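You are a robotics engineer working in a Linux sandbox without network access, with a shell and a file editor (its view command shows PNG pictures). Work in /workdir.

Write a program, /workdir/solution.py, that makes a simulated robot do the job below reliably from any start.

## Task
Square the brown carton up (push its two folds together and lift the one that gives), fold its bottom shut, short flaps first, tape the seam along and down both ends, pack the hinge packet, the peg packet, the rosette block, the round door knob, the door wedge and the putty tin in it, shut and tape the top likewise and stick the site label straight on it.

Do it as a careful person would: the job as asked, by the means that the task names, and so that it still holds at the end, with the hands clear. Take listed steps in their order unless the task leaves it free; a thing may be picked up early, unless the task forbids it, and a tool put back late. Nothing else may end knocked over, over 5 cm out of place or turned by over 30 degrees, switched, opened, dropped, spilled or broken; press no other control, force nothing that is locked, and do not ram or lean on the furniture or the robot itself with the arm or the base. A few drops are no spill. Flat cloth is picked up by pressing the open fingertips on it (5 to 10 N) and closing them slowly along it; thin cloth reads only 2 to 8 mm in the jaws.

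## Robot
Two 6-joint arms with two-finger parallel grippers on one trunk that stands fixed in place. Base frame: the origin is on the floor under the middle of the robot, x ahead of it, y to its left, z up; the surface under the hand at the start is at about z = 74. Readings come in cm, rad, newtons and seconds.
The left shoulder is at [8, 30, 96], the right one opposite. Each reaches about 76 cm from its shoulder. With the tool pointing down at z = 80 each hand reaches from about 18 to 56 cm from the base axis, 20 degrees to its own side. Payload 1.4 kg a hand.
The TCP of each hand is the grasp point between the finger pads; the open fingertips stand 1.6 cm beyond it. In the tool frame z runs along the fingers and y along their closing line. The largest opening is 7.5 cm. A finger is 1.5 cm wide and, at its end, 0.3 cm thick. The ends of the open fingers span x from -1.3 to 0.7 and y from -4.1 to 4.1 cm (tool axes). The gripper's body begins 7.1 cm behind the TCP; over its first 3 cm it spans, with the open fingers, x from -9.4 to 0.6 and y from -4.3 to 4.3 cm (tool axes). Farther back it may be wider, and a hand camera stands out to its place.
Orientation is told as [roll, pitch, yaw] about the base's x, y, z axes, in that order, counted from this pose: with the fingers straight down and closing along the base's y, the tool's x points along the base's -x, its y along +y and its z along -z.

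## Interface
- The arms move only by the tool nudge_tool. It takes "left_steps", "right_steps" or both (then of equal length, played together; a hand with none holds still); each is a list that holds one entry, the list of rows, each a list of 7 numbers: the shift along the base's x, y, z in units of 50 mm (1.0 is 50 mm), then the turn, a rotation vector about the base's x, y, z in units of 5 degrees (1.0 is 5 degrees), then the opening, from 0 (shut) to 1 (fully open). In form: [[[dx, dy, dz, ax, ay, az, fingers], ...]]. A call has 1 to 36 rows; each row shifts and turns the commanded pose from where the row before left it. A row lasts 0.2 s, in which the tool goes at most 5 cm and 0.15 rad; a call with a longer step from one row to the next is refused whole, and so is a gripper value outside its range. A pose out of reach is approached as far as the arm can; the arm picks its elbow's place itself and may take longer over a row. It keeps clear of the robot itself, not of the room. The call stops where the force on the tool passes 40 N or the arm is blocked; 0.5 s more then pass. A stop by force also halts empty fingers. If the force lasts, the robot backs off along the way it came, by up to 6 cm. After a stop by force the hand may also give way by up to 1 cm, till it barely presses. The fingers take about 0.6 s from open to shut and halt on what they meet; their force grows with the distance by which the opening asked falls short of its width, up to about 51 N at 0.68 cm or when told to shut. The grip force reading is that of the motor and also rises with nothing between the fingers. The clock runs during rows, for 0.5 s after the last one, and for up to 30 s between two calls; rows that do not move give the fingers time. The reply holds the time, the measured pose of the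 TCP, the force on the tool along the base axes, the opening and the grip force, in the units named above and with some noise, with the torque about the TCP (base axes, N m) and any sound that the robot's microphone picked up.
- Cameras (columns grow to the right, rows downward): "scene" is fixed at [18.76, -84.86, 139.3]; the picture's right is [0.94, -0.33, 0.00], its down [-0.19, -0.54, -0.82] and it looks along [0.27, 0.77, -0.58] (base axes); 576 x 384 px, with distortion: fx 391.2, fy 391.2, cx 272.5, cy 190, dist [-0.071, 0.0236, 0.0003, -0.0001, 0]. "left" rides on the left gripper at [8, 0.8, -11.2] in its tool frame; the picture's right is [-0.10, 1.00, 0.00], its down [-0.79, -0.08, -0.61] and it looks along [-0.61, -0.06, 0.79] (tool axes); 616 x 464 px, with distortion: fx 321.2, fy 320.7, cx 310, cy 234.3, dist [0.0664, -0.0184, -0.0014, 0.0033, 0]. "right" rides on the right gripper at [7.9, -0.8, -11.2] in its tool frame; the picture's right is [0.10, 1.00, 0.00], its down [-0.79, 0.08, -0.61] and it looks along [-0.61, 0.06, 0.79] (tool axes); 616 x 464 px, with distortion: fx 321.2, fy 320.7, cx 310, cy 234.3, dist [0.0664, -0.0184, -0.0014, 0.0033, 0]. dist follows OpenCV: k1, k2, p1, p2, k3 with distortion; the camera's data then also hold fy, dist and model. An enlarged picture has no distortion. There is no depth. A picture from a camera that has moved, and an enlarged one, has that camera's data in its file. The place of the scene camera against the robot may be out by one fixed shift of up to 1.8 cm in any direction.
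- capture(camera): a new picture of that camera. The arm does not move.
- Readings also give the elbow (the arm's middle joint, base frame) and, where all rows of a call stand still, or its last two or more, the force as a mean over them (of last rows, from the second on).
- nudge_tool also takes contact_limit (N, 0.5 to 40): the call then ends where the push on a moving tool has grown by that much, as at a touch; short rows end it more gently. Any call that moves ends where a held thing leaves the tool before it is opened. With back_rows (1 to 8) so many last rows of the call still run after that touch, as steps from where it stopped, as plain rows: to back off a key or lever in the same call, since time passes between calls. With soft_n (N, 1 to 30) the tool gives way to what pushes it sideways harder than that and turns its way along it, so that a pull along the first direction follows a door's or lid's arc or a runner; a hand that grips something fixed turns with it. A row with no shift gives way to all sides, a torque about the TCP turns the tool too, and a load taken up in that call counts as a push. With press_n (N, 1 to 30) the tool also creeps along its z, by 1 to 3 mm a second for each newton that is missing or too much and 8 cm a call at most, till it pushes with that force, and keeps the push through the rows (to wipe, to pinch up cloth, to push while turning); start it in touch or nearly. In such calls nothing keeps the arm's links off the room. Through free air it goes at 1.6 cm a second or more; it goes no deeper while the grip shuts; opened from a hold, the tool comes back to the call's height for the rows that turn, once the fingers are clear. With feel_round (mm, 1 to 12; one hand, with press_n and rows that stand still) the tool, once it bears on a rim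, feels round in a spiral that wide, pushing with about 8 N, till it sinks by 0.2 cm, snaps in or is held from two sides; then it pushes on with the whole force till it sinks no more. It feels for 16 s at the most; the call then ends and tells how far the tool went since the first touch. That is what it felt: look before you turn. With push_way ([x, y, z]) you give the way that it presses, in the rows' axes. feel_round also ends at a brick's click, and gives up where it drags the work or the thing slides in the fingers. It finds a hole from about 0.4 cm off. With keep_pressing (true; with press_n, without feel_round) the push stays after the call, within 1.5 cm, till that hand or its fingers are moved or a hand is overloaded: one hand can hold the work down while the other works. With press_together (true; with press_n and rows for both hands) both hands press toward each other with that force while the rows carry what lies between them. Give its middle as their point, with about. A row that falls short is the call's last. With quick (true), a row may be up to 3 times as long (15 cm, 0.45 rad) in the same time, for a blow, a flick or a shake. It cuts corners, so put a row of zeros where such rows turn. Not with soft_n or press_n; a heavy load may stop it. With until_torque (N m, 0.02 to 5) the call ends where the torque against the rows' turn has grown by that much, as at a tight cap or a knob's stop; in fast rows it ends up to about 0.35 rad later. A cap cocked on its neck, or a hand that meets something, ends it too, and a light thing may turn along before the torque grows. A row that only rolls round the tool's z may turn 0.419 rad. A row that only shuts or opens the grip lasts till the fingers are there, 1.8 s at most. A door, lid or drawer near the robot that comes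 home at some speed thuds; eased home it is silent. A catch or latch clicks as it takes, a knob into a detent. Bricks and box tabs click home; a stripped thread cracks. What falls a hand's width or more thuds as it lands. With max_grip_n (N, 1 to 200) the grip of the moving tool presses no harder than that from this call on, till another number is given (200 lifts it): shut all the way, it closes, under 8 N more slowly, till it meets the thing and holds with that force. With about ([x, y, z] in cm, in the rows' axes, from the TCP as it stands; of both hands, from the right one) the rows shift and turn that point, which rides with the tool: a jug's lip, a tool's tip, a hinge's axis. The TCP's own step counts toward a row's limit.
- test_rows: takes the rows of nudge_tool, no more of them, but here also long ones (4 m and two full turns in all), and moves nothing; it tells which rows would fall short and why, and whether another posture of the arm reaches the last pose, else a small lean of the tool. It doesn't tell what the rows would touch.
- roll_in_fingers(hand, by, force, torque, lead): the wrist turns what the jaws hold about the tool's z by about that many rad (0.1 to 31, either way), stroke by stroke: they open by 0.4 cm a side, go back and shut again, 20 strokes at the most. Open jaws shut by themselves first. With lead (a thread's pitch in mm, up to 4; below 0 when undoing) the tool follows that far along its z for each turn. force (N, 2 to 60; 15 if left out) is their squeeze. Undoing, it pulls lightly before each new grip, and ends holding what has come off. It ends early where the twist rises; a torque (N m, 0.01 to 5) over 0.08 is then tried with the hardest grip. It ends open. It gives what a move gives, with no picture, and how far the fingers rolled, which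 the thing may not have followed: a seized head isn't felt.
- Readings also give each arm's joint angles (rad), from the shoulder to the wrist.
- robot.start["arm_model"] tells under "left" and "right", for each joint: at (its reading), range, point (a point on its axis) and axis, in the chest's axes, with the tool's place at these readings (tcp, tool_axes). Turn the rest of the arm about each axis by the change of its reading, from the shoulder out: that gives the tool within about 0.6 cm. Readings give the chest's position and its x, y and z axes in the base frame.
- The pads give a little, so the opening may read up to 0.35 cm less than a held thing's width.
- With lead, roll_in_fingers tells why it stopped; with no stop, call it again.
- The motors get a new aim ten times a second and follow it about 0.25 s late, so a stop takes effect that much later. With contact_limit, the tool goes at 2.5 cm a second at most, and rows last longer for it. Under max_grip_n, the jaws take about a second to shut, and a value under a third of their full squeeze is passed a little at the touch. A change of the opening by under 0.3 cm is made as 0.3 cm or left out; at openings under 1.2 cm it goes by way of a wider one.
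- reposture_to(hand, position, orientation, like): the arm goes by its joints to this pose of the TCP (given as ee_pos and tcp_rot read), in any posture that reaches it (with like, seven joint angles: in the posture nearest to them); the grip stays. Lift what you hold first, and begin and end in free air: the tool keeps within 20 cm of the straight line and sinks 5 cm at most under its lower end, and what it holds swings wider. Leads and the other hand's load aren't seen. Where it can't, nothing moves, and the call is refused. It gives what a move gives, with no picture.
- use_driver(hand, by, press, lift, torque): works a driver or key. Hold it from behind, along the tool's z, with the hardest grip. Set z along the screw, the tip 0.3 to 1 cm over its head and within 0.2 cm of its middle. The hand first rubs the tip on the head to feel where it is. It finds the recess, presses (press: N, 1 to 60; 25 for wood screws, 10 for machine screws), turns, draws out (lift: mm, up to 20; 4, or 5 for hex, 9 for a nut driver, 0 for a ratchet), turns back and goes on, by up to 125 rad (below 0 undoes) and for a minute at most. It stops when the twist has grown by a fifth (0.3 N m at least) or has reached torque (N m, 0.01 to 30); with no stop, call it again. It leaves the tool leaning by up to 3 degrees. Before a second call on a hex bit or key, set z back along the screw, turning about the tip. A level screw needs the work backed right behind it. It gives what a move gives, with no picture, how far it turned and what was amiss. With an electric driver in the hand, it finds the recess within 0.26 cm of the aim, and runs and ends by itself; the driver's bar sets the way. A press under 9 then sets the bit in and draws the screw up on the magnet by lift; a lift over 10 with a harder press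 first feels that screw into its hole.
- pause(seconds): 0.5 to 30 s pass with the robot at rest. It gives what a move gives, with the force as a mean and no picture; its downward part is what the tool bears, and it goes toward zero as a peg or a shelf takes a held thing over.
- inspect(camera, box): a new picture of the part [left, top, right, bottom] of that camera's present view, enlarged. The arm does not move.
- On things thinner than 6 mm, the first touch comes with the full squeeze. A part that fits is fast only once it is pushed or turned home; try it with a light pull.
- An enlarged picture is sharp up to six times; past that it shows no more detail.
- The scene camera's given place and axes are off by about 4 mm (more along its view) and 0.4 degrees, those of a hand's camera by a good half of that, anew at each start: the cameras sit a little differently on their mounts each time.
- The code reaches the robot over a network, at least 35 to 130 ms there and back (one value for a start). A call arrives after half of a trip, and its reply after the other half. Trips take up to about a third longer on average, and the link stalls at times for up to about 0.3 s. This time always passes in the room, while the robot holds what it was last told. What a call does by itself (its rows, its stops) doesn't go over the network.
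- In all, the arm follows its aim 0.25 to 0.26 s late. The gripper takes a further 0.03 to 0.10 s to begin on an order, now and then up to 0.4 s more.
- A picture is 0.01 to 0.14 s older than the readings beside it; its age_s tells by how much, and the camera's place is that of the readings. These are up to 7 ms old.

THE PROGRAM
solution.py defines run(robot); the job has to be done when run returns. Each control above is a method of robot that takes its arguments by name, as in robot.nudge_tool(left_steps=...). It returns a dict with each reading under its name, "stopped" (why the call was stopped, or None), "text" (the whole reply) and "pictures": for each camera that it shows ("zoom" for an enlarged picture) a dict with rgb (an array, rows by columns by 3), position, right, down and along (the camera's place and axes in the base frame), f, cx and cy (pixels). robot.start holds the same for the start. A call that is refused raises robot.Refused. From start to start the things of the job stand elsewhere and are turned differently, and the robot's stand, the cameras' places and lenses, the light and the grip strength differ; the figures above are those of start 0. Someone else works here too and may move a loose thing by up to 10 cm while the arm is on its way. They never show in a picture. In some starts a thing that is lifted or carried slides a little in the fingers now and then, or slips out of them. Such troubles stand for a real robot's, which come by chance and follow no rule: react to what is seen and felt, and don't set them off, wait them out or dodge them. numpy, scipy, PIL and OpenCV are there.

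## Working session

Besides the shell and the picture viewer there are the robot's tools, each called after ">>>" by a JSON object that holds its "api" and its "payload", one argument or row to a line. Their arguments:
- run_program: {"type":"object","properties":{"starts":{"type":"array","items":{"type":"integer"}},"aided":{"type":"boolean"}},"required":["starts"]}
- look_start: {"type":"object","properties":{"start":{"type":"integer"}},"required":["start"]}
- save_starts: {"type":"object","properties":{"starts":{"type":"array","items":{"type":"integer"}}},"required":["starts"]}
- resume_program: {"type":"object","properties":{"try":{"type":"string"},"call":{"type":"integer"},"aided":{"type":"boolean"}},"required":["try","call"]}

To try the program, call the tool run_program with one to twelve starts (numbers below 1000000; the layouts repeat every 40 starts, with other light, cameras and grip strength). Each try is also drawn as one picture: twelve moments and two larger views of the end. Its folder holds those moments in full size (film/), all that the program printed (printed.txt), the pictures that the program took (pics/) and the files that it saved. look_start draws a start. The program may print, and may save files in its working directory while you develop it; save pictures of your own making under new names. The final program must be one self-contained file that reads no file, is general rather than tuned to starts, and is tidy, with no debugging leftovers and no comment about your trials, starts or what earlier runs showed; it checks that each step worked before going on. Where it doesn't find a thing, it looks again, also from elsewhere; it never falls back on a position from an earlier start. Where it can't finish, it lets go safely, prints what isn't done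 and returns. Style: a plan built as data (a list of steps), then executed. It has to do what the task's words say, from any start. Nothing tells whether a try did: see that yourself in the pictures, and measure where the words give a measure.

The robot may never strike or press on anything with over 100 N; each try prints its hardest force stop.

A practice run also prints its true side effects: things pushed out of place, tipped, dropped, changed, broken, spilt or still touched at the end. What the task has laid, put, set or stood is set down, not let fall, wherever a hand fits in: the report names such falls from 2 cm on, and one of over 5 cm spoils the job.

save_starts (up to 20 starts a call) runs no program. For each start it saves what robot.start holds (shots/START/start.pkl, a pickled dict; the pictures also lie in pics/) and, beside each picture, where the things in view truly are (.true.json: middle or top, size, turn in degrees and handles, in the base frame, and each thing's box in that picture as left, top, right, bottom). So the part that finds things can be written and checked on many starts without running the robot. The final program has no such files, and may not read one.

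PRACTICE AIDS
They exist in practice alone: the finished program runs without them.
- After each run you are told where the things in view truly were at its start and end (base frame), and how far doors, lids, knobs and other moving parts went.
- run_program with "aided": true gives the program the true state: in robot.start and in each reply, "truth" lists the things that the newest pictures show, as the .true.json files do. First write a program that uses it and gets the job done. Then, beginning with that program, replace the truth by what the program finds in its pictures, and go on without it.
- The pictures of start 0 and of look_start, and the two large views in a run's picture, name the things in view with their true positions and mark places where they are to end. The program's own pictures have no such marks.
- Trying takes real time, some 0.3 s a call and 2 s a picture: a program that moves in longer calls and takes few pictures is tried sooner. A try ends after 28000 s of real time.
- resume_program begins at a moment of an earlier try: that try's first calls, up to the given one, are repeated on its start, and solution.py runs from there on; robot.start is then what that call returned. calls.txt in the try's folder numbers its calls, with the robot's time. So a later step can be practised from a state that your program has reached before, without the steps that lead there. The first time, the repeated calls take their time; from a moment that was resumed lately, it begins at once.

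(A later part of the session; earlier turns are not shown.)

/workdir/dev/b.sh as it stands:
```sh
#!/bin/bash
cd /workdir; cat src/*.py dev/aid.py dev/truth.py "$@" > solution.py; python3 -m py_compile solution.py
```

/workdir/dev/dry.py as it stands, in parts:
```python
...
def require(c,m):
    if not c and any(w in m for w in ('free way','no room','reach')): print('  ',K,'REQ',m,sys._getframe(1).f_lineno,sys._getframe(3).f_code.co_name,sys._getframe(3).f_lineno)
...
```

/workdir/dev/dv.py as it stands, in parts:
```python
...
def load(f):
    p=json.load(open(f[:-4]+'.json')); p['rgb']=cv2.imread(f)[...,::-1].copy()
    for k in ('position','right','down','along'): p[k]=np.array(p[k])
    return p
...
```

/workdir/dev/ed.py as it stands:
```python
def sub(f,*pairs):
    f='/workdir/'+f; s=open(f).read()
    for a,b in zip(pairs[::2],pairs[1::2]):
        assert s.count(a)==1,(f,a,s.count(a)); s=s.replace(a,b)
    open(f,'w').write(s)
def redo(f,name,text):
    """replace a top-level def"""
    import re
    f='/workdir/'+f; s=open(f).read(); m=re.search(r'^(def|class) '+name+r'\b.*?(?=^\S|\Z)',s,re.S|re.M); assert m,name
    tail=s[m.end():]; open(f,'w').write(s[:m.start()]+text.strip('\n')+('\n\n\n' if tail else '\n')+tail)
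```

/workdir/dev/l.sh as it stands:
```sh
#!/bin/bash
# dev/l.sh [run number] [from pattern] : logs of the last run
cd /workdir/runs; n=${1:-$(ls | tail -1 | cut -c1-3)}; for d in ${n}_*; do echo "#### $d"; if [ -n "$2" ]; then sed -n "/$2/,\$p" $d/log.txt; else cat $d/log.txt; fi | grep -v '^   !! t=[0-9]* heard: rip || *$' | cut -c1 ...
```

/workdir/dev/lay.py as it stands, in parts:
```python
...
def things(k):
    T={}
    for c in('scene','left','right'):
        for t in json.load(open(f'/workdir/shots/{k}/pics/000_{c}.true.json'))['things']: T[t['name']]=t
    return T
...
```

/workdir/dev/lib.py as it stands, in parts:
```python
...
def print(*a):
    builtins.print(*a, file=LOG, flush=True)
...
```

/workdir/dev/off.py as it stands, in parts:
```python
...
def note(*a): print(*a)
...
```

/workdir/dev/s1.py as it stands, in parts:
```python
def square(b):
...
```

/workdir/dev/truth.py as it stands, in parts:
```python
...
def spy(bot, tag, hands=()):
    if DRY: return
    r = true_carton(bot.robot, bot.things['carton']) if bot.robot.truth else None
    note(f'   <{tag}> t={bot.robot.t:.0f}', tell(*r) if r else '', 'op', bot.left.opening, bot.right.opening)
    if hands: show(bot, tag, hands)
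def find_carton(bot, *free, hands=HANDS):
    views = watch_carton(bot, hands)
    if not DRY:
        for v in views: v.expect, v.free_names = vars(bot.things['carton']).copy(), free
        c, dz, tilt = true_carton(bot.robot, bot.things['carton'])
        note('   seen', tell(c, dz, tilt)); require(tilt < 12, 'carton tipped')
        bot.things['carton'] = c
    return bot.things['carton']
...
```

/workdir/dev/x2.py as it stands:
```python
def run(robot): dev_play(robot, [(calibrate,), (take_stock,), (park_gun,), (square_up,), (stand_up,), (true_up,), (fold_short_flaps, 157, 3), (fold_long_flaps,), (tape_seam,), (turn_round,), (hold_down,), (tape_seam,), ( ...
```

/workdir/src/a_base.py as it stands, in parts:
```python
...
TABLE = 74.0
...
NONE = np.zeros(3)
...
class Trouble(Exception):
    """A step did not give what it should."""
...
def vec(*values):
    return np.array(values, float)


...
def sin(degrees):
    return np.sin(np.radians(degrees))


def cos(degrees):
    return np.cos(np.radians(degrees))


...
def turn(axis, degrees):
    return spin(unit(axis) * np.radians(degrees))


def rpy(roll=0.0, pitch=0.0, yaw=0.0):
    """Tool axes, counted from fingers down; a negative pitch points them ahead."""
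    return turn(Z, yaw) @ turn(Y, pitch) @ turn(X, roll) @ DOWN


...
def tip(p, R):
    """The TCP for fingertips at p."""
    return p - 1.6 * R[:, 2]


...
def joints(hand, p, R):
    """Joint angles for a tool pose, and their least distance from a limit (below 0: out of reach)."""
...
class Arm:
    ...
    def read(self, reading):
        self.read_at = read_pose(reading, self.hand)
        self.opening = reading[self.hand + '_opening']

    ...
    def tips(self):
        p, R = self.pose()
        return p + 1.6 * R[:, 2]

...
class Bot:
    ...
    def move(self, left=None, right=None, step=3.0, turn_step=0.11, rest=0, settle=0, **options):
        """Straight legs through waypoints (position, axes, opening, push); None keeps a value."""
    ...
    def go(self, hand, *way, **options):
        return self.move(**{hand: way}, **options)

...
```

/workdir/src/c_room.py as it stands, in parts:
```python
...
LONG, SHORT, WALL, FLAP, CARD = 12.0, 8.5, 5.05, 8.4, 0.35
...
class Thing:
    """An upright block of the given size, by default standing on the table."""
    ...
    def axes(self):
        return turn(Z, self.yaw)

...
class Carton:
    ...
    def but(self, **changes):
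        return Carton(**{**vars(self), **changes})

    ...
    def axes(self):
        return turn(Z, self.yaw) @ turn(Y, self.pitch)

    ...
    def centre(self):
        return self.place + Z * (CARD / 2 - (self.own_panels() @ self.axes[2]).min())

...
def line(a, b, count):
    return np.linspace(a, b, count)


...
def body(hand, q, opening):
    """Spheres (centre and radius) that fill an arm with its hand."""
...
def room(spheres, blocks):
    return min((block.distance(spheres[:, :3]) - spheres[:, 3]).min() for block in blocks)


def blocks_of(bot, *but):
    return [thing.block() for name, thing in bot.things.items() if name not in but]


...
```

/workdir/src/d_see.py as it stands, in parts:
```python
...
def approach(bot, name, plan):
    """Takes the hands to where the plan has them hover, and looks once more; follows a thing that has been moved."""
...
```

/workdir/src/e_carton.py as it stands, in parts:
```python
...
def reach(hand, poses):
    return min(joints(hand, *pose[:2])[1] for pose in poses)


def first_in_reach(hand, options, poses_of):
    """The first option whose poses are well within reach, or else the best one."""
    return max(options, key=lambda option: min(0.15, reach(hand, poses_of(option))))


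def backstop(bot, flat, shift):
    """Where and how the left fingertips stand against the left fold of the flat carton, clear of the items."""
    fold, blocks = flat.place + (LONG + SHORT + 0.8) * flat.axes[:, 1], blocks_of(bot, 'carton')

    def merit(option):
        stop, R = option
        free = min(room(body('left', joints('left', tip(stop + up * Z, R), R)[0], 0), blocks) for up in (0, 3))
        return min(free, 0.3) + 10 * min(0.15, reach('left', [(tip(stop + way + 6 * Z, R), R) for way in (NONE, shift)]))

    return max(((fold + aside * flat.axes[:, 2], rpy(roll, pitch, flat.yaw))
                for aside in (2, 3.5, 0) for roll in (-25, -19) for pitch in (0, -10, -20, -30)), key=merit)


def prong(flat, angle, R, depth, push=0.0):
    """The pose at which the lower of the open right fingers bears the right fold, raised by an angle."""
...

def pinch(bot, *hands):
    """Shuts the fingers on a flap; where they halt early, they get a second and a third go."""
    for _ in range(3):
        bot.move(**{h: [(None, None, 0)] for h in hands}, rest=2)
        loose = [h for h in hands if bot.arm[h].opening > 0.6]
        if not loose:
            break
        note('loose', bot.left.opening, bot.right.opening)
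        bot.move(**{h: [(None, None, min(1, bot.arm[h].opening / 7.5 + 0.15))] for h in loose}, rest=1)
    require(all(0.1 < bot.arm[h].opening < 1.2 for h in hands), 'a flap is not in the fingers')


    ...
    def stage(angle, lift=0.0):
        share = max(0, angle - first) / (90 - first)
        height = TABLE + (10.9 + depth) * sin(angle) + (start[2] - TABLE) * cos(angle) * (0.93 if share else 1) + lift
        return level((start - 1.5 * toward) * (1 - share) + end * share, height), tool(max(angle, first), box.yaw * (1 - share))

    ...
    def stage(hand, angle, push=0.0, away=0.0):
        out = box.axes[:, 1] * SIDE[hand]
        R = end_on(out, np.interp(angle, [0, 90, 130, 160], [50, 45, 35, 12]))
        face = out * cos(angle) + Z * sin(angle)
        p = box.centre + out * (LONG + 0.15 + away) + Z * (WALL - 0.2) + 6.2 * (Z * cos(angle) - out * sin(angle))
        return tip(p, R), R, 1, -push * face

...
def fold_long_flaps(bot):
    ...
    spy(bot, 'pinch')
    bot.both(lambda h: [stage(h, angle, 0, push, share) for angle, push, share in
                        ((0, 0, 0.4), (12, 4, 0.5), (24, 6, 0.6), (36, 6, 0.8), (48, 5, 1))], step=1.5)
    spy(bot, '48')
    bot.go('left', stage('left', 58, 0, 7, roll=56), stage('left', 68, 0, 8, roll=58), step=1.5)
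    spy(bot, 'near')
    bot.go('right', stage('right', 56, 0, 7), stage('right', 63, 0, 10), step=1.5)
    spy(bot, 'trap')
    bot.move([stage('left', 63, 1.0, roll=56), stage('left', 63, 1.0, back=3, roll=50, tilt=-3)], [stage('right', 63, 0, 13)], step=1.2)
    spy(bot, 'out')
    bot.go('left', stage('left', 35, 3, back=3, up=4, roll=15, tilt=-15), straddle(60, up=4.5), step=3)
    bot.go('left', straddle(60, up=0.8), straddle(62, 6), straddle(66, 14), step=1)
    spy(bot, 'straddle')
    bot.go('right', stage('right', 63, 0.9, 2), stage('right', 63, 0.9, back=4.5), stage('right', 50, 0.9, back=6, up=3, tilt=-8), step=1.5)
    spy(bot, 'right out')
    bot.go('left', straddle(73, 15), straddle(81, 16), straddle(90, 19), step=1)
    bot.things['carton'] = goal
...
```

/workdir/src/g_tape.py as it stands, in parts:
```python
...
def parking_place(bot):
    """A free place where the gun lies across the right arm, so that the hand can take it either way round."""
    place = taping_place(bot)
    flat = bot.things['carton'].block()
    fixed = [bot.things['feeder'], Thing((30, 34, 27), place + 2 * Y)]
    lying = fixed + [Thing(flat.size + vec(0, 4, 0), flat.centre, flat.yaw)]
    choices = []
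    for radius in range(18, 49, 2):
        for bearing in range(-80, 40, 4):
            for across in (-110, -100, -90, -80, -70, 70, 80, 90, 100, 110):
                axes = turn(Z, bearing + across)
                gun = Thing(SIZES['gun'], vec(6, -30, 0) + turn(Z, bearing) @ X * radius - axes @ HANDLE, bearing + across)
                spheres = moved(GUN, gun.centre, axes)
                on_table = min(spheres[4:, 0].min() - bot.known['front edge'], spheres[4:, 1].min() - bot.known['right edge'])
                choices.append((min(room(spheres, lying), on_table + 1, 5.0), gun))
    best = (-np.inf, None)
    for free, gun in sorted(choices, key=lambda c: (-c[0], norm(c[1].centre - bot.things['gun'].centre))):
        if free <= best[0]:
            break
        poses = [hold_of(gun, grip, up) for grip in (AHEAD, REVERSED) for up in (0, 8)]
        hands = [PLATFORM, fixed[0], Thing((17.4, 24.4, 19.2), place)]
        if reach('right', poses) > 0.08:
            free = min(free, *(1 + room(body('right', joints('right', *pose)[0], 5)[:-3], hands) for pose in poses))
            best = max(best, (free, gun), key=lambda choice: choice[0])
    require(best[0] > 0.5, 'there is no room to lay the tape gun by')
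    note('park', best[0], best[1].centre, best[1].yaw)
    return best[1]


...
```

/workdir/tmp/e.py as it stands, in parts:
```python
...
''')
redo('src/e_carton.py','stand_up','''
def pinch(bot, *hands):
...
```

>>> {"api": "resume_program", "payload": {
  "try": "064_start1",
  "call": 51,
  "aided": true
}}

```text
start 1: the program ran to its end; ended at 127 s after 24 calls; force stops 0; side effects: site carton back is still touched; site carton right is still touched; picture: runs/071_start1/film.png
truly, at the start (base frame, cm): brown carton middle [51.4, 7.5, 74.2], turned -82.0 degrees; hinge packet middle [55.8, 35.1, 75.4], turned 174.0 degrees; brown carton inside top [47.0, 6.9, 82.8], turned -82.0 degrees; peg packet middle [41.8, 29.2, 75.7], turned 12.0 degrees; rosette block middle [58.8, 25.9, 75.2], turned -161.0 degrees; round door knob middle [71.4, 27.9, 75.9], turned -109.0 degrees; door wedge middle [66.3, 39.3, 75.5], turned -24.0 degrees; putty tin middle [47.2, 49.9, 75.7], turned 116.0 degrees; site label middle [51.7, -48.6, 81.5], turned -111.0 degrees; brown carton front bottom flap middle [42.1, 6.2, 74.2], turned to 0.0 degrees (shut 90.0, open 0.0); brown carton back bottom flap middle [44.5, -10.6, 75.2], turned to 0.0 degrees (shut 90.0, open 0.0); brown carton left bottom flap middle [42.0, 9.8, 74.9], turned to 0.0 degrees (shut 90.0, open 0.0); brown carton right bottom flap middle [45.4, -14.0, 74.5], turned to -0.0 degrees (shut 90.0, open 0.0); brown carton back wall middle [53.8, -9.3, 75.2], turned to 178.0 degrees (shut 90.0, open 0.0); brown carton left wall middle [50.9, 11.0, 74.9], turned to 2.0 degrees (shut 90.0, open 0.0); brown carton front top flap middle [60.7, 8.8, 74.2], turned to 0.0 degrees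 (shut 90.0, open 0.0)
truly, at the end (base frame, cm): brown carton middle [49.7, 12.8, 79.6], turned -78.0 degrees; hinge packet middle [55.2, 39.1, 75.4], turned -167.0 degrees; brown carton inside top [44.5, 15.7, 87.3], turned -78.0 degrees; peg packet middle [41.6, 30.7, 75.7], turned 14.0 degrees; rosette block middle [58.6, 34.6, 75.2], turned -167.0 degrees; round door knob middle [71.4, 27.9, 75.9], turned -109.0 degrees; door wedge middle [66.3, 39.3, 75.5], turned -24.0 degrees; putty tin middle [47.2, 49.9, 75.7], turned 116.0 degrees; site label middle [51.7, -48.6, 81.5], turned -111.0 degrees; brown carton right wall middle [53.5, -4.9, 89.3], turned to 2.0 degrees (shut 90.0, open 0.0); brown carton right bottom flap middle [44.8, -6.8, 89.2], turned to -0.3 degrees (shut 90.0, open 0.0); brown carton back wall middle [52.8, -1.5, 88.3], turned to 178.0 degrees (shut 90.0, open 0.0); brown carton back bottom flap middle [43.6, -3.5, 88.2], turned to 0.6 degrees (shut 90.0, open 0.0); brown carton back top flap middle [62.0, 0.5, 88.3], turned to -0.0 degrees (shut 90.0, open 0.0); brown carton left bottom flap middle [40.2, 14.2, 78.6], turned to 0.0 degrees (shut 90.0, open 0.0); brown carton front bottom flap middle [40.5, 10.8, 79.6], turned to -0.1 degrees (shut 90.0, open 0.0)
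truly, parts that move: brown carton front bottom flap turns from 90 (shut) to 0 (open) degrees: 0 at the start, -0.1 to 0 on the way, -0.1 at the end; brown carton back bottom flap turns from 90 (shut) to 0 (open) degrees: 0 at the start, 0 to 0.6 on the way, 0.6 at the end; brown carton left bottom flap turns from 90 (shut) to 0 (open) degrees: 0 at the start, 0 to 0 on the way, 0 at the end; brown carton right bottom flap turns from 90 (shut) to 0 (open) degrees: -0 at the start, -0.3 to -0 on the way, -0.3 at the end; brown carton back wall turns from 90 (shut) to 0 (open) degrees: 178 at the start, 165.8 to 178 on the way, 178 at the end; brown carton left wall turns from 90 (shut) to 0 (open) degrees: 2 at the start, 2 to 14.2 on the way, 2 at the end; brown carton front top flap turns from 90 (shut) to 0 (open) degrees: 0 at the start, 0 to 0 on the way, 0 at the end; brown carton right wall turns from 90 (shut) to 0 (open) degrees: 2 at the start, 2 to 14.2 on the way, 2 at the end
```

```bash
cd /workdir && W=170 dev/l.sh
```

```text
#### 071_start1
resumed /workdir/runs/064_start1/index.pkl 75.3 0.05 park_gun
ledge [38.72  4.13 74.64] [ 53.   -20.66  75.34]
pressed [38.41  4.09 73.97]
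   <22> t=92 xy=[52.6 -0.6] yaw=8 skew=-76 up=[0 0 0 0] lo=[0 0 0 0] op 0.0 5.02
   <let go> t=94 xy=[52.5  0.2] yaw=8 skew=-84 up=[0 0 0 0] lo=[0 0 0 0] DZ=1.8 TILT=4 op 0.0 4.98
   <stop> t=108 xy=[52.5  0.4] yaw=8 skew=-85 up=[0 0 0 0] lo=[0 0 0 0] DZ=2.0 TILT=5 op 0.0 4.98
   <rolled> t=110 xy=[52.4  0.4] yaw=8 skew=-86 up=[0 0 0 0] lo=[0 0 0 0] DZ=2.7 TILT=6 op 0.0 5.02
   <90> t=114 xy=[52.8  4.9] yaw=11 skew=-88 up=[0 0 0 0] lo=[0 0 0 0] DZ=11.4 TILT=33 op 0.0 5.09
   <press> t=118 xy=[53.8 -3.5] yaw=9 skew=-88 up=[0 0 0 1] lo=[0 0 0 0] DZ=10.6 TILT=31 op 0.0 5.13
   <139> t=124 xy=[51.2 11.2] yaw=11 skew=-88 up=[0 0 0 1] lo=[0 0 0 0] DZ=8.1 TILT=23 op 0.0 5.17
   !! t=126 stopped in row 8 (right hand): the held thing left the tool; the commanded pose is now the measured one || stopped in row 8 (right hand): the held thing left 
FAILED in 3 square_up t=126 Trouble('a move was stopped')  | require:26 < move:274 < go:301 < square_up:827
[fail] t=126 l p=[38.8 24.4 98.5] dp=[-0.1 -0.4  0.1] dR=[ 0. -0. -0.] P=[0.3 0.3 0.1] op=0.0 gf=37.1
[fail] t=126 r p=[51.1 -7.1 89.8] dp=[0. 0. 0.] dR=[0. 0. 0.] P=[0. 0. 0.] op=4.98 gf=0.4
```

```bash
cd /workdir && python3 - <<'E'
import sys; sys.path.insert(0,'dev')
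from ed import *
s=open('src/e_carton.py').read()
a=s.index('def backstop('); b=s.index('def pinch(')
s=s[:a]+'''def prong(flat, angle, R, depth, push=0.0, down=0.0):
    """The pose at which the lower of the open right fingers bears the right fold, raised by an angle."""
    right = -flat.axes[:, 1]
    up, out = right * cos(angle) + Z * sin(angle), right * sin(angle) - Z * cos(angle)
    hinge = flat.place + (LONG + SHORT * sin(flat.skew)) * right + CARD * Z
    corner = hinge + CARD * out + 2 * SHORT * up + 2 * flat.axes[:, 2]
    slope = max(angle, 60)
    return tip(corner - depth * (right * cos(slope) + Z * sin(slope)) + 2.5 * R[:, 1], R), R, 5 / 7.5, -push * right - down * Z


def square_up(bot):
    """Pushes the right fold of the flat carton toward the left one, lifts it and bends the walls past square.

    A left fingertip holds the other side down, by the ledge where the lower long flap stands out.
    """
    def plan():
        flat = bot.things['carton']
        right, near, start = -flat.axes[:, 1], flat.axes[:, 2], 90 + flat.skew
        forks = [turn(Z, flat.yaw) @ turn(X, 30) @ rpy(0, pitch) for pitch in range(-12, -56, -6)]
        RR = first_in_reach('right', forks, lambda R: [prong(flat, angle, R, 2.2) for angle in (40, 90, 139)])
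        RL = turn(Z, flat.yaw) @ turn(Y, -33) @ rpy(0, 0, -90)
        ledge = tip(flat.place + (1.5 + SHORT * sin(flat.skew)) * right + (WALL + FLAP + 0.15) * near + 0.6 * Z, RL)
        fold = prong(flat, start, RR, 0.2 + start / 20)[0]
        return dict(left=(ledge + near + 5 * Z, RL, 1), right=(fold + 1.5 * right + 6 * Z, RR, 1)), flat, ledge, fold

    hover, flat, ledge, fold = approach(bot, 'carton', plan)
    right, near, start, R = -flat.axes[:, 1], flat.axes[:, 2], 90 + flat.skew, hover['right'][1]
    bot.move([(*hover['left'][:2], 0), (ledge + 1.3 * near,)], [(*hover['right'][:2], 5 / 7.5), (fold + 1.5 * right,)], step=1.2, settle=2)
    bot.go('left', (ledge - 0.5 * near,), step=0.5, settle=1)
    note('ledge', bot.left.tips(), bot.right.tips())
    bot.go('left', (ledge - 0.5 * near - 0.25 * Z, None, None, -4 * Z), (None, None, None, -15 * Z - 3 * near), step=0.5)
    note('pressed', bot.left.tips())
    bot.go('right', (fold,), (None, None, None, -4 * right), step=0.6)
    bot.go('right', *[prong(flat, angle, R, 0.2 + angle / 20, 4.5 - angle / 25) for angle in line(start, 40, 5)], step=0.8)
    spy(bot, '40')
    bot.go('right', *[prong(flat, angle, R, 2.2, 2.5) for angle in (55, 72, 90)], step=1.5)
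    spy(bot, '90')
    bot.go('right', *[prong(flat, angle, R, 2.2, 2, down) for angle, down in ((105, 1), (120, 2), (132, 4), (139, 5))], step=1.5, rest=2)
    spy(bot, '139')
    bot.go('right', *[prong(flat, angle, R, 2.2) for angle in (125, 110, 95, 80)], step=1)
    p = prong(flat, 72, R, 1.2)[0]
    bot.move([(None, None, None, NONE), (ledge + 1.5 * near + 3 * Z,)], [(p,), (p + 3 * right + 5 * Z,)], step=2)
    bot.things['carton'] = flat.but(place=flat.place + (SHORT * sin(flat.skew) + 1.5) * right, skew=-10.0)
    require(find_carton(bot, 'skew').skew > -30, 'the carton has not stayed open')


'''+s[b:]
open('src/e_carton.py','w').write(s)
sub('src/e_carton.py',"stage('left', 63, 1.0, back=3, roll=50, tilt=-3)","stage('left', 63, 1.0, back=3, roll=50, tilt=2)")
E
python3 dev/dry.py dev/x2.py 0 1 2 3 4 5 6 7 8 9 2>&1 | grep -E 'square_up|long_flaps|stand_up|FAILED|Error' | cut -c1-190; dev/b.sh dev/x2.py
```

```text
  0 square_up: platform 0.1 l [28.  2. 76.] Lsquare_up:17
  0 stand_up: margin 0.01 l [28.  5. 91.] q=[ 59.  -0. 174. -69.  97. -69.] Ltravel:15<stand_up
  0 stand_up: platform 0.5 l [27.  2. 91.] Ltravel:15<stand_up
  1 fold_long_flaps: margin -0.01 r [ 54.  -9. 100.] q=[ 10.  60.  20.  88.  31. -77.] Lpinch:3
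  2 square_up: margin 0.01 l [ 40.  37. 107.] q=[-22.  12.  71.  87.  55. -74.] Ltravel:15<watch_carton | arms -2.4 Lsquare_up:29
  2 stand_up: platform 0.5 l [27.  2. 91.] Ltravel:15<stand_up
  3 square_up: platform -0.3 l [28. 12. 76.] Lsquare_up:17
  3 stand_up: margin -0.06 l [28. 14. 91.] q=[ 18. -37. 178. -23.  48. -83.] Ltravel:15<stand_up
  3 stand_up: platform 0.5 l [27.  2. 91.] Ltravel:15<stand_up
  4 square_up: platform 0.1 l [28.  7. 76.] Lsquare_up:17
  4 stand_up: margin -0.06 l [28. 10. 91.] q=[ 46. -27. 178. -41.  82. -67.] Ltravel:15<stand_up
  4 stand_up: platform 0.5 l [27.  2. 91.] Ltravel:15<stand_up
  5 square_up: margin -0.25 l [ 33.  46. 107.] q=[-42.  14.  69. 102.  54. -99.] Ltravel:15<watch_carton | arms -3.8 Lsquare_up:29
  5 stand_up: margin -0.14 l [ 34.  46. 106.] q=[ -41.   12.   75.   96.   52. -100.] Ltravel:15<stand_up | arms -0.6 Lstand_up:31
  5 stand_up: platform 0.5 l [27.  2. 91.] Ltravel:15<stand_up
  6 square_up: margin 0.01 l [ 30.  34. 107.] q=[-23. -10.  94.  87.  55. -75.] Ltravel:15<watch_carton
  6 stand_up: margin -0.12 l [28. 15. 91.] q=[ 36. -48. 182. -24.  78. -69.] Ltravel:15<stand_up
  6 stand_up: platform 0.5 l [27.  2. 91.] Ltravel:15<stand_up
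  7 square_up: margin -0.30 l [ 25.  42. 107.] q=[ -49.   -4.   89.  105.   55. -107.] Ltravel:15<watch_carton | platform -4.0 l [23. 22. 76.] Lsquare_up:17
  7 stand_up: margin -0.97 l [24. 25. 91.] q=[-43. -22. 171.  53.  14. 173.] Lstand_up:20 | platform -3.6 l [23. 25. 91.] Ltravel:15<stand_up
  7 fold_long_flaps: margin -0.06 l [36. 12. 96.] q=[  5.  37.  90.  91.  13. -77.] Lfold_long_flaps:32
  7 stand_up: platform 0.5 l [27.  2. 91.] Ltravel:15<stand_up
  8 stand_up: platform 0.5 l [27.  1. 91.] Ltravel:15<stand_up
  8 stand_up: platform 0.5 l [27.  2. 91.] Ltravel:15<stand_up
  9 square_up: margin -0.08 l [ 36.  40. 107.] q=[-30.   9.  75.  92.  54. -84.] Ltravel:15<watch_carton | arms -2.1 Lsquare_up:29
  9 stand_up: margin 0.01 l [34. 22. 91.] q=[ -7. -21. 174. -32.  35. -94.] Ltravel:15<stand_up
  9 stand_up: platform 0.5 l [27.  2. 91.] Ltravel:15<stand_up
```

```bash
cd /workdir && python3 - <<'E'
import sys; sys.path.insert(0,'dev')
from ed import *
sub('src/e_carton.py','def prong(','''def shove_right(bot):
    """Two left fingertips push the flat carton by its left fold, on a curve that takes out some of its turn."""
    def plan():
        flat, blocks = bot.things['carton'], blocks_of(bot, 'carton')
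        fold = flat.place + (LONG + SHORT + 1.3) * flat.axes[:, 1] + 0.3 * Z

        def merit(option):
            p, R = option
            return min(0.3, *(room(body('left', joints('left', p + up * Z, R)[0], 6), blocks) for up in (0, 2, 4))) + \\
                10 * min(0.1, reach('left', [(p + 5 * Z, R)]))

        tools = [turn(Z, flat.yaw) @ turn(X, roll) @ rpy(0, 0, -90) for roll in (-20, -12, -5)]
        p, R = max(((tip(fold + aside * flat.axes[:, 2], R), R) for aside in (0, 1, -1) for R in tools), key=merit)
        return dict(left=(p + 5 * Z, R, 0.8)), flat, p, R

    _, flat, p, R = approach(bot, 'carton', plan)
    bot.go('left', (p,), step=1.2, settle=2)
    way, place, yaw = [], flat.place, flat.yaw
    while place[1] > 1.5:
        place, yaw = place - turn(Z, yaw) @ Y, yaw - np.clip(yaw, -0.8, 0.8)
        F = turn(Z, yaw - flat.yaw)
        way.append((place + F @ (p - 0.7 * flat.axes[:, 1] - flat.place), F @ R))
    bot.go('left', *way)
    bot.go('left', (bot.left.aim[0] + Y + 5 * Z,))
    bot.things['carton'] = flat.but(place=place, yaw=yaw)


def shove_ahead(bot):
    """A left fingertip pushes the flat carton away from the robot by the middle of its near edge."""
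    def plan():
        flat = bot.things['carton']
        R = turn(Z, flat.yaw) @ turn(Y, -8) @ rpy(0, 0, -90)
        p = tip(flat.place + (WALL + FLAP + 1.5) * flat.axes[:, 2] + 0.4 * Z, R)
        return dict(left=(p + 5 * Z, R, 1)), flat, p

    _, flat, p = approach(bot, 'carton', plan)
    ahead, distance = -flat.axes[:, 2], max(0.0, 45 - flat.place[0])
    bot.go('left', (None, None, 0), (p,), step=1.2, settle=2)
    bot.go('left', (p + (distance + 0.9) * ahead,), (p + distance * ahead + 5 * Z,), step=1)
    bot.things['carton'] = flat.but(place=flat.place + distance * ahead)


def bring_carton(bot):
    """Slides the flat carton to where both hands have room to work on it."""
    for _ in range(4):
        place = bot.things['carton'].place
        if place[1] < 5 and place[0] > 43:
            return
        (shove_right if place[1] >= 5 else shove_ahead)(bot)
        find_carton(bot)
    raise Trouble('the flat carton is out of the way of the hands')


def prong(''')
sub('src/g_tape.py',"""    lying = fixed + [Thing(flat.size + vec(0, 4, 0), flat.centre, flat.yaw)]
""","""    brought = vec(max(flat.centre[0], 45), min(flat.centre[1], 1))
    lying = fixed + [Thing(flat.size + vec(0, 4, 0), middle, yaw) for middle, yaw in ((flat.centre, flat.yaw), (brought, flat.yaw / 2))]
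""")
sub('dev/x2.py','(square_up,), ','(bring_carton,), (square_up,), ')
E
python3 dev/dry.py dev/x2.py 0 1 2 3 4 5 6 7 8 9 2>&1 | grep -E 'square_up|bring|park|long_flaps|stand_up|FAILED|Error|REQ' | grep -v 'platform 0.5' | cut -c1-190; dev/b.sh dev/x2.py
```

```text
  0 square_up: platform 0.1 l [28.  2. 76.] Lsquare_up:17
  0 stand_up: margin 0.01 l [28.  5. 91.] q=[ 59.  -0. 174. -69.  97. -69.] Ltravel:15<stand_up
  1 fold_long_flaps: margin -0.01 r [ 54.  -9. 100.] q=[ 10.  60.  20.  88.  31. -77.] Lpinch:3
  2 bring_carton: hinge packet 0.2 l [52. 32. 76.] Lshove_right:16
  3 stand_up: margin 0.02 l [31. 14. 91.] q=[ 17. -24. 174. -32.  47. -84.] Ltravel:15<stand_up
  4 square_up: platform 0.1 l [28.  7. 76.] Lsquare_up:17
  4 stand_up: margin -0.06 l [28. 10. 91.] q=[ 46. -27. 178. -41.  82. -67.] Ltravel:15<stand_up
  5 square_up: feeder -1.3 r [ 45. -19.  77.] Lsquare_up:17
  5 stand_up: margin 0.02 l [32. 11. 91.] q=[ 34. -17. 173. -46.  71. -72.] Ltravel:15<stand_up
  6 stand_up: margin -0.03 l [29. 10. 91.] q=[ 43. -23. 177. -43.  80. -68.] Ltravel:15<stand_up
  7 bring_carton: arms -0.1 Ltravel:15<approach
  7 square_up: feeder -1.6 r [ 43. -19.  77.] Lsquare_up:17
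  7 stand_up: margin -0.04 l [29. 11. 91.] q=[ 39. -25. 177. -42.  75. -70.] Ltravel:15<stand_up
  7 fold_long_flaps: margin -0.06 l [36. 12. 96.] q=[  5.  37.  90.  91.  13. -77.] Lfold_long_flaps:32
  9 stand_up: margin 0.01 l [34. 10. 91.] q=[ 34.   8. 174. -78.  73. -78.] Ltravel:15<stand_up
```

```bash
cd /workdir && python3 - <<'E'
import sys; sys.path.insert(0,'dev')
from ed import *
sub('src/e_carton.py','def shove_right(','''def squaring_place(bot):
    """Where the flat carton leaves the right hand room beside the feeder and the left one room before the robot."""
    place = bot.things['carton'].place
    return vec(max(place[0], 46), min(place[1], max(1.0, bot.things['feeder'].centre[1] + 39)), TABLE)


def shove_right(''',
"    way, place, yaw = [], flat.place, flat.yaw\n    while place[1] > 1.5:","    way, place, yaw = [], flat.place, flat.yaw\n    while place[1] > squaring_place(bot)[1] + 0.5:",
"max(0.0, 45 - flat.place[0])","squaring_place(bot)[0] - flat.place[0]",
"""        place = bot.things['carton'].place
        if place[1] < 5 and place[0] > 43:
            return
        (shove_right if place[1] >= 5 else shove_ahead)(bot)
""","""        ahead, right = np.abs(squaring_place(bot) - bot.things['carton'].place)[:2]
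        if ahead < 1.8 and right < 3.5:
            return
        (shove_ahead if right < 3.5 else shove_right)(bot)
""")
sub('src/g_tape.py',"""    brought = vec(max(flat.centre[0], 45), min(flat.centre[1], 1))
""","","(brought, flat.yaw / 2))]","(squaring_place(bot), flat.yaw / 2))]")
E
python3 dev/dry.py dev/x2.py 0 1 2 3 4 5 6 7 8 9 2>&1 | grep -E 'square_up|bring|park|stand_up|FAILED|Error|REQ' | grep -v 'platform 0.5' | cut -c1-190; dev/b.sh dev/x2.py
```

```text
  2 bring_carton: hinge packet 0.2 l [52. 32. 76.] Lshove_right:16
  4 stand_up: margin 0.00 l [30. 10. 91.] q=[ 39. -18. 175. -46.  76. -70.] Ltravel:15<stand_up
  5 stand_up: margin -0.03 l [32. 17. 91.] q=[ 13. -29. 177. -32.  52. -81.] Ltravel:15<stand_up
  6 stand_up: margin -0.03 l [29. 10. 91.] q=[ 43. -23. 177. -43.  80. -68.] Ltravel:15<stand_up
  7 bring_carton: arms 0.4 Ltravel:15<approach
  7 square_up: margin -0.02 l [ 32.  36. 107.] q=[-26.  -3.  88.  89.  54. -79.] Ltravel:15<watch_carton
  7 stand_up: margin -0.05 l [30. 19. 91.] q=[  5. -40. 178. -19.  44. -86.] Ltravel:15<stand_up
  9 stand_up: margin 0.00 l [34. 16. 91.] q=[ 15. -13. 175. -49.  53. -82.] Ltravel:15<stand_up
```

>>> {"api": "run_program", "payload": {
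  "starts": [0,1,7],
  "aided": true
}}

```text
start 0: the program ran to its end; ended at 121 s after 84 calls; force stops 0; side effects: none; picture: runs/072_start0/film.png
truly, at the start (base frame, cm): brown carton middle [43.5, 4.0, 74.2], turned -90.0 degrees; hinge packet middle [35.1, 28.1, 75.4], turned -179.0 degrees; brown carton inside top [39.0, 4.0, 82.8], turned -90.0 degrees; peg packet middle [32.9, 41.0, 75.7], turned -21.0 degrees; rosette block middle [62.6, 12.4, 75.2], turned -23.0 degrees; round door knob middle [46.6, 30.4, 75.9], turned 103.0 degrees; door wedge middle [59.4, 23.2, 75.5], turned -88.0 degrees; putty tin middle [63.4, 35.5, 75.7], turned -34.0 degrees; site label middle [42.0, -50.0, 81.5], turned -90.0 degrees; brown carton back bottom flap middle [34.1, -13.0, 75.2], turned to 0.0 degrees (shut 90.0, open 0.0); brown carton front bottom flap middle [34.1, 4.0, 74.2], turned to 0.0 degrees (shut 90.0, open 0.0); brown carton left bottom flap middle [34.5, 7.5, 74.9], turned to 0.0 degrees (shut 90.0, open 0.0); brown carton right bottom flap middle [34.5, -16.5, 74.5], turned to -0.0 degrees (shut 90.0, open 0.0); brown carton back wall middle [43.5, -13.0, 75.2], turned to 178.0 degrees (shut 90.0, open 0.0); brown carton left wall middle [43.5, 7.5, 74.9], turned to 2.0 degrees (shut 90.0, open 0.0); brown carton right wall middle [43.5, -16.5, 74.5], turned to 2.0 degrees (shut 90.0, open 0.0)
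truly, at the end (base frame, cm): hinge packet middle [35.1, 28.1, 75.4], turned -179.0 degrees; brown carton inside top [44.0, 7.9, 83.6], turned -85.0 degrees; peg packet middle [32.9, 41.0, 75.7], turned -21.0 degrees; rosette block middle [64.6, 12.8, 75.2], turned -10.0 degrees; round door knob middle [46.6, 30.4, 75.9], turned 103.0 degrees; door wedge middle [59.6, 23.5, 75.5], turned -87.0 degrees; putty tin middle [63.4, 35.5, 75.7], turned -34.0 degrees; site label middle [42.0, -50.0, 81.5], turned -90.0 degrees; brown carton left bottom flap middle [39.6, 11.3, 75.6], turned to -0.6 degrees (shut 90.0, open 0.0); brown carton back bottom flap middle [40.9, -9.2, 75.1], turned to -0.8 degrees (shut 90.0, open 0.0); brown carton right bottom flap middle [41.7, -12.6, 74.3], turned to 1.1 degrees (shut 90.0, open 0.0); brown carton front bottom flap middle [39.5, 7.8, 74.8], turned to 1.0 degrees (shut 90.0, open 0.0); brown carton left wall middle [48.5, 12.1, 76.0], turned to 2.0 degrees (shut 90.0, open 0.0); brown carton back wall middle [50.3, -8.4, 75.6], turned to 178.0 degrees (shut 90.0, open 0.0); blue tape gun middle [33.7, -39.5, 76.9], turned 38.0 degrees; brown carton right wall middle [50.6, -11.9, 74.8], turned to 2.0 degrees (shut 90.0, open 0.0)
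truly, parts that move: brown carton back bottom flap turns from 90 (shut) to 0 (open) degrees: 0 at the start, -0.8 to 0.7 on the way, -0.8 at the end; brown carton front bottom flap turns from 90 (shut) to 0 (open) degrees: 0 at the start, -3.6 to 1 on the way, 1 at the end; brown carton left bottom flap turns from 90 (shut) to 0 (open) degrees: 0 at the start, -0.6 to 3.8 on the way, -0.6 at the end; brown carton right bottom flap turns from 90 (shut) to 0 (open) degrees: -0 at the start, -0.3 to 1.1 on the way, 1.1 at the end; brown carton back wall turns from 90 (shut) to 0 (open) degrees: 178 at the start, 178 to 178 on the way, 178 at the end; brown carton left wall turns from 90 (shut) to 0 (open) degrees: 2 at the start, 2 to 2 on the way, 2 at the end; brown carton right wall turns from 90 (shut) to 0 (open) degrees: 2 at the start, 2 to 2 on the way, 2 at the end; brown carton back top flap turns from 90 (shut) to 0 (open) degrees: 0 at the start, 0 to 0.2 on the way, 0.2 at the end

start 1: the program ran to its end; ended at 169 s after 104 calls; force stops 0; side effects: none; picture: runs/072_start1/film.png
truly, at the start (base frame, cm): brown carton middle [51.4, 7.5, 74.2], turned -82.0 degrees; hinge packet middle [55.8, 35.1, 75.4], turned 174.0 degrees; brown carton inside top [47.0, 6.9, 82.8], turned -82.0 degrees; peg packet middle [41.8, 29.2, 75.7], turned 12.0 degrees; rosette block middle [58.8, 25.9, 75.2], turned -161.0 degrees; round door knob middle [71.4, 27.9, 75.9], turned -109.0 degrees; door wedge middle [66.3, 39.3, 75.5], turned -24.0 degrees; putty tin middle [47.2, 49.9, 75.7], turned 116.0 degrees; site label middle [51.7, -48.6, 81.5], turned -111.0 degrees; brown carton front bottom flap middle [42.1, 6.2, 74.2],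 turned to 0.0 degrees (shut 90.0, open 0.0); brown carton back bottom flap middle [44.5, -10.6, 75.2], turned to 0.0 degrees (shut 90.0, open 0.0); brown carton left bottom flap middle [42.0, 9.8, 74.9], turned to 0.0 degrees (shut 90.0, open 0.0); brown carton right bottom flap middle [45.4, -14.0, 74.5], turned to -0.0 degrees (shut 90.0, open 0.0); brown carton back wall middle [53.8, -9.3, 75.2], turned to 178.0 degrees (shut 90.0, open 0.0); brown carton left wall middle [50.9, 11.0, 74.9], turned to 2.0 degrees (shut 90.0, open 0.0); brown carton front top flap middle [60.7, 8.8, 74.2], turned to 0.0 degrees (shut 90.0, open 0.0)
truly, at the end (base frame, cm): brown carton middle [28.4, -4.8, 87.6], turned -25.0 degrees; hinge packet middle [55.8, 35.1, 75.4], turned 174.0 degrees; brown carton inside top [32.1, 3.1, 92.1], turned -25.0 degrees; peg packet middle [41.8, 29.2, 75.7], turned 12.0 degrees; rosette block middle [58.8, 26.2, 75.2], turned -162.0 degrees; round door knob middle [71.4, 27.9, 75.9], turned -109.0 degrees; door wedge middle [66.3, 39.3, 75.5], turned -24.0 degrees; putty tin middle [47.2, 49.9, 75.7], turned 116.0 degrees; site label middle [51.7, -48.6, 81.5], turned -111.0 degrees; brown carton left bottom flap middle [25.4, 4.0, 96.6], turned to 2.6 degrees (shut 90.0, open 0.0); brown carton front bottom flap middle [28.4, -4.8, 97.0], turned to -1.2 degrees (shut 90.0, open 0.0); brown carton back bottom flap middle [44.1, 2.7, 97.0], turned to -0.7 degrees (shut 90.0, open 0.0); brown carton right bottom flap middle [47.1, -6.1, 96.6], turned to 3.2 degrees (shut 90.0, open 0.0); brown carton left wall middle [25.3, 4.2, 87.6], turned to 49.4 degrees (shut 90.0, open 0.0); brown carton back wall middle [44.1, 2.6, 87.6], turned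 to 130.6 degrees (shut 90.0, open 0.0); brown carton right wall middle [47.2, -6.3, 87.6], turned to 49.4 degrees (shut 90.0, open 0.0)
truly, parts that move: brown carton front bottom flap turns from 90 (shut) to 0 (open) degrees: 0 at the start, -1.7 to 0 on the way, -1.2 at the end; brown carton back bottom flap turns from 90 (shut) to 0 (open) degrees: 0 at the start, -3.3 to 4.1 on the way, -0.7 at the end; brown carton left bottom flap turns from 90 (shut) to 0 (open) degrees: 0 at the start, 0 to 3 on the way, 2.6 at the end; brown carton right bottom flap turns from 90 (shut) to 0 (open) degrees: -0 at the start, -0.8 to 3.2 on the way, 3.2 at the end; brown carton back wall turns from 90 (shut) to 0 (open) degrees: 178 at the start, 45 to 178 on the way, 130.6 at the end; brown carton left wall turns from 90 (shut) to 0 (open) degrees: 2 at the start, 2 to 127.5 on the way, 49.4 at the end; brown carton front top flap turns from 90 (shut) to 0 (open) degrees: 0 at the start, 0 to 1.1 on the way, 1.1 at the end; brown carton left top flap turns from 90 (shut) to 0 (open) degrees: 0 at the start, -0.6 to 1.3 on the way, -0.6 at the end

start 7: the program ran to its end; ended at 55 s after 41 calls; force stops 0; side effects: none; picture: runs/072_start7/film.png
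truly, at the start (base frame, cm): brown carton middle [38.5, 24.0, 74.2], turned -90.0 degrees; hinge packet middle [50.3, 41.2, 75.4], turned 5.0 degrees; brown carton inside top [34.0, 24.0, 82.8], turned -90.0 degrees; peg packet middle [27.4, 49.8, 75.7], turned -84.0 degrees; rosette block middle [57.2, 30.5, 75.2], turned 14.0 degrees; round door knob middle [58.5, 55.0, 75.9], turned -109.0 degrees; door wedge middle [28.2, 61.7, 75.5], turned 146.0 degrees; putty tin middle [37.0, 43.8, 75.7], turned 153.0 degrees; site label middle [37.0, -30.0, 81.5], turned -90.0 degrees; brown carton back bottom flap middle [29.1, 7.0, 75.2], turned to 0.0 degrees (shut 90.0, open 0.0); brown carton back wall middle [38.5, 7.0, 75.2], turned to 178.0 degrees (shut 90.0, open 0.0); brown carton left bottom flap middle [29.5, 27.5, 74.9], turned to 0.0 degrees (shut 90.0, open 0.0); blue tape gun middle [40.9, -15.3, 76.9], turned 5.0 degrees; brown carton left wall middle [38.5, 27.5, 74.9], turned to 2.0 degrees (shut 90.0, open 0.0); brown carton back top flap middle [47.9, 7.0, 75.2], turned to 0.0 degrees (shut 90.0, open 0.0); brown carton front bottom flap middle [29.1, 24.0, 74.2], turned to 0.0 degrees (shut 90.0, open 0.0)
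truly, at the end (base frame, cm): brown carton middle [38.5, 24.0, 74.2], turned -90.0 degrees; hinge packet middle [50.3, 41.2, 75.4], turned 5.0 degrees; brown carton inside top [34.0, 24.0, 82.8], turned -90.0 degrees; peg packet middle [27.4, 49.8, 75.7], turned -84.0 degrees; rosette block middle [57.2, 30.5, 75.2], turned 14.0 degrees; round door knob middle [58.5, 55.0, 75.9], turned -109.0 degrees; door wedge middle [28.2, 61.7, 75.5], turned 146.0 degrees; putty tin middle [37.0, 43.8, 75.7], turned 153.0 degrees; site label middle [37.0, -30.0, 81.5], turned -90.0 degrees; blue tape gun middle [40.9, -15.3, 76.9], turned 5.0 degrees; label feeder middle [39.6, -30.0, 77.7], turned -90.0 degrees; brown carton right bottom flap middle [29.5, 3.5, 74.5], turned to -0.0 degrees (shut 90.0, open 0.0); brown carton right wall middle [38.5, 3.5, 74.5], turned to 2.0 degrees (shut 90.0, open 0.0); brown carton back bottom flap middle [29.1, 7.0, 75.2], turned to 0.0 degrees (shut 90.0, open 0.0); brown carton back wall middle [38.5, 7.0, 75.2], turned to 178.0 degrees (shut 90.0, open 0.0); brown carton right top flap middle [47.5, 3.5, 74.5], turned to -0.0 degrees (shut 90.0, open 0.0)
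truly, parts that move: brown carton back bottom flap turns from 90 (shut) to 0 (open) degrees: 0 at the start, 0 to 0 on the way, 0 at the end; brown carton back wall turns from 90 (shut) to 0 (open) degrees: 178 at the start, 178 to 178 on the way, 178 at the end; brown carton left bottom flap turns from 90 (shut) to 0 (open) degrees: 0 at the start, 0 to 0 on the way, 0 at the end; brown carton left wall turns from 90 (shut) to 0 (open) degrees: 2 at the start, 2 to 2 on the way, 2 at the end; brown carton back top flap turns from 90 (shut) to 0 (open) degrees: 0 at the start, 0 to 0 on the way, 0 at the end; brown carton front bottom flap turns from 90 (shut) to 0 (open) degrees: 0 at the start, 0 to 0 on the way, 0 at the end; brown carton left top flap turns from 90 (shut) to 0 (open) degrees: 0 at the start, 0 to 0 on the way, 0 at the end; brown carton front top flap turns from 90 (shut) to 0 (open) degrees: 0 at the start, 0 to 0 on the way, 0 at the end
```

```bash
cd /workdir && W=130 dev/l.sh "" '== 2'
```

```text
#### 072_start0
== 2 park_gun t=68.2 call=51 cpu=1
   seen xy=[46.6 -4.3] yaw=3 skew=-88 up=[0 0 0 1] lo=[0 0 0 0]
== 3 bring_carton t=82.5 call=59 cpu=0
ledge [33.36  1.43 74.75] [ 45.52 -24.11  75.56]
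pressed [33.24  1.35 74.42]
   <40> t=99 xy=[47.  -2.6] yaw=11 skew=-88 up=[ 4  0 -4  0] lo=[0 0 0 0] DZ=8.9 TILT=41 op 0.0 5.13
   <90> t=102 xy=[49.6  0.1] yaw=5 skew=-88 up=[-1  1  1 -1] lo=[0 0 0 0] DZ=0.9 TILT=4 op 0.0 4.98
   <139> t=105 xy=[49.6  0.1] yaw=5 skew=-88 up=[-1  1  1 -1] lo=[0 0 2 0] DZ=0.9 TILT=4 op 0.0 4.98
   seen xy=[49.6  0.1] yaw=5 skew=-88 up=[-1  1  1 -1] lo=[0 0 0 0] DZ=1.0 TILT=5
FAILED in 4 square_up t=121 Trouble('the carton has not stayed open')  | require:26 < square_up:850
[fail] t=121 l p=[ 33.   21.8 106.7] dp=[ 0.5 -0.5 -0.4] dR=[-2.  0. -0.] P=[-0.  -0.3  0. ] op=7.48 gf=0.0
[fail] t=121 r p=[ 32.6 -16.7 107.5] dp=[0.1 0.2 0.3] dR=[ 1. -1. -1.] P=[ 0.4  0.  -0.8] op=7.48 gf=0.1
#### 072_start1
== 2 park_gun t=73.7 call=51 cpu=1
== 3 bring_carton t=73.7 call=51 cpu=0
ledge [38.73  4.14 74.64] [ 53.21 -20.59  75.56]
pressed [38.43  4.02 73.93]
   <40> t=93 xy=[52.6  0.6] yaw=8 skew=-56 up=[0 0 0 0] lo=[0 0 0 0] op 0.0 5.02
   <90> t=96 xy=[51.6  7.5] yaw=8 skew=-1 up=[0 0 0 0] lo=[0 0 0 0] op 0.0 4.98
   <139> t=99 xy=[50.7 13.6] yaw=8 skew=45 up=[0 0 0 0] lo=[0 0 0 0] op 0.0 4.98
   seen xy=[51.9  5.5] yaw=9 skew=-15 up=[0 0 0 0] lo=[1 0 0 0]
== 4 square_up t=109.2 call=67 cpu=0
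   <at> t=115 xy=[51.9  5.5] yaw=8 skew=-15 up=[0 0 0 0] lo=[1 0 0 0] op 5.24 7.49
   <lifted> t=118 xy=[50.9  5.3] yaw=8 skew=-15 up=[ 0  0  0 -1] lo=[1 0 0 0] DZ=2.9 TILT=13 op 3.34 7.49
   <pinch> t=119 xy=[50.8  5.3] yaw=8 skew=-15 up=[ 0  0  0 -3] lo=[1 0 0 0] DZ=3.4 TILT=16 op 0.27 7.49
   <down> t=125 xy=[46.8  4.2] yaw=-1 skew=-34 up=[0 0 0 3] lo=[1 0 0 0] DZ=6.3 TILT=90 op 0.27 7.49
   seen xy=[47.4  4.7] yaw=-2 skew=-28 up=[0 0 0 1] lo=[1 0 1 0]
== 5 stand_up t=132.8 call=80 cpu=0
   <racked> t=142 xy=[44.5 -0.8] yaw=-12 skew=38 up=[3 1 0 0] lo=[1 0 1 0] op 0.27 0.27
   seen xy=[44.7 -1.1] yaw=5 skew=-6 up=[ 1 -1  0  0] lo=[-1  0  1  0]
== 6 true_up t=150.6 call=92 cpu=0
   <over> t=163 xy=[36.2 -2.4] yaw=82 skew=-71 up=[ 1  2 -2 -1] lo=[ -1   0   1 -13] op 7.49 7.45
   seen xy=[36.2 -1. ] yaw=65 skew=-41 up=[ 3  3 -1 -1] lo=[-1  0  1  0]
FAILED in 7 fold_short_flaps t=169 Trouble('the short flaps have sprung back')  | require:26 < fold_short_flaps:938
[fail] t=169 l p=[ 30.7  18.6 109.9] dp=[-0.2 -0.   0.3] dR=[-0. -1. -1.] P=[ 0.5 -0.5 -1.5] op=7.49 gf=0.0
[fail] t=169 r p=[ 30.8 -20.4 110.2] dp=[-0.2  0.3  0.6] dR=[ 1. -1.  0.] P=[ 0.6  0.2 -2.2] op=7.45 gf=0.1
#### 072_start7
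```

```bash
cd /workdir && cat runs/072_start7/log.txt | cut -c1-200 | head -8; python3 - <<'E'
import json,numpy as np
E=[25,36,35,23,23.5,24,28.5,18,31,35,25,29,21,24,23.5,24,29,21,21,23]
for k in range(20):
    T={}
    for c in('scene','left','right'):
        for t in json.load(open(f'shots/{k}/pics/000_{c}.true.json'))['things']: T[t['name']]=t
    c=T['brown carton']; y=np.radians(c['yaw']); p=np.array(c['centre'][:2])+8.5*np.array([np.cos(y),np.sin(y)]); a=y+np.pi/2
    l=T.get('site label'); g=T.get('blue tape gun')
    print(k,p.round(1),round(c['yaw']+90),'edge',E[k],'ledge-edge',round(p[0]-13.6*np.cos(a)-7*np.sin(a)-E[k],1),'label',l and (l['centre'][:2],l['yaw']),'gun',g and (g['centre'][:2],g['yaw']))
E
```

```text
== 0 calibrate t=47.6 call=33 cpu=5
layout 7 [39.  0. 74.]
== 1 take_stock t=47.6 call=33 cpu=0
park 5.0 [ 52.45 -46.59  76.9 ] 42
   !! t=55 right hand out of reach, approached as far as the arm can: row 1 (row 1: the arm would meet the robot's body; short by 1.1 cm and 0.017 rad) || 
FAILED in 2 park_gun t=55 Trouble('a move was stopped')  | require:26 < move:274 < go:301 < take_gun:1109 < park_gun:1146
[fail] t=55 l p=[25.6 40.9 98.9] dp=[-0.2  0.   0.1] dR=[0. 0. 0.] P=[ 0.3 -0.  -0.6] op=7.49 gf=0.0
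[fail] t=55 r p=[ 31.4 -17.9  82.1] dp=[0. 0. 0.] dR=[0. 0. 0.] P=[0. 0. 0.] op=6.01 gf=0.0
0 [43.5 -4.5] 0 edge 25 ledge-edge 4.9 label ([42.0, -50.0], -90.0) gun None
1 [52.6 -0.9] 8 edge 36 ledge-edge 2.1 label ([51.7, -48.6], -111.0) gun None
2 [53.5 10.5] 0 edge 35 ledge-edge 4.9 label ([52.0, -35.0], -90.0) gun None
3 [42.4  2.5] -9 edge 23 ledge-edge 7.0 label ([32.2, -43.7], -105.0) gun None
4 [43.5  0.5] 0 edge 23.5 ledge-edge 6.4 label ([42.0, -45.0], -90.0) gun ([45.9, -30.3], 5.0)
5 [47.1 19.3] 4 edge 24 ledge-edge 9.0 label ([41.3, -31.4], -93.0) gun ([46.8, -11.6], -4.0)
6 [44.6  7. ] 6 edge 28.5 ledge-edge 1.8 label ([48.9, -44.7], -66.0) gun None
7 [38.5 15.5] 0 edge 18 ledge-edge 6.9 label ([37.0, -30.0], -90.0) gun ([40.9, -15.3], 5.0)
8 [44.8 -1.2] 23 edge 31 ledge-edge -1.4 label ([47.9, -48.6], -82.0) gun None
9 [49.8 13.5] 2 edge 35 ledge-edge 1.0 label ([63.0, -31.9], -97.0) gun None
10 [39.5  6. ] 7 edge 25 ledge-edge 0.2 label None gun None
11 [49.7 12.1] -10 edge 29 ledge-edge 8.5 label ([36.6, -39.1], -82.0) gun None
12 [40.8 -0.9] 18 edge 21 ledge-edge 4.7 label ([48.4, -47.3], -94.0) gun None
13 [43.7 -8. ] -4 edge 24 ledge-edge 6.6 label ([44.7, -53.1], -111.0) gun None
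14 [54.4  0.6] 7 edge 23.5 ledge-edge 16.6 label ([30.2, -48.5], -84.0) gun ([46.5, -27.5], -4.0)
15 [43.6  6.7] 21 edge 24 ledge-edge 4.4 label ([47.7, -38.8], -84.0) gun None
16 [45.   4.7] 21 edge 29 ledge-edge 0.8 label ([46.0, -42.1], -103.0) gun None
17 [40.6  1.5] 27 edge 21 ledge-edge 4.3 label ([33.2, -46.9], -122.0) gun ([49.2, -27.8], 1.0)
18 [42.9  9.7] 3 edge 21 ledge-edge 8.0 label ([50.0, -38.0], -69.0) gun None
19 [43.7 14.7] 16 edge 23 ledge-edge 5.7 label None gun ([44.1, -18.5], 7.0)
```

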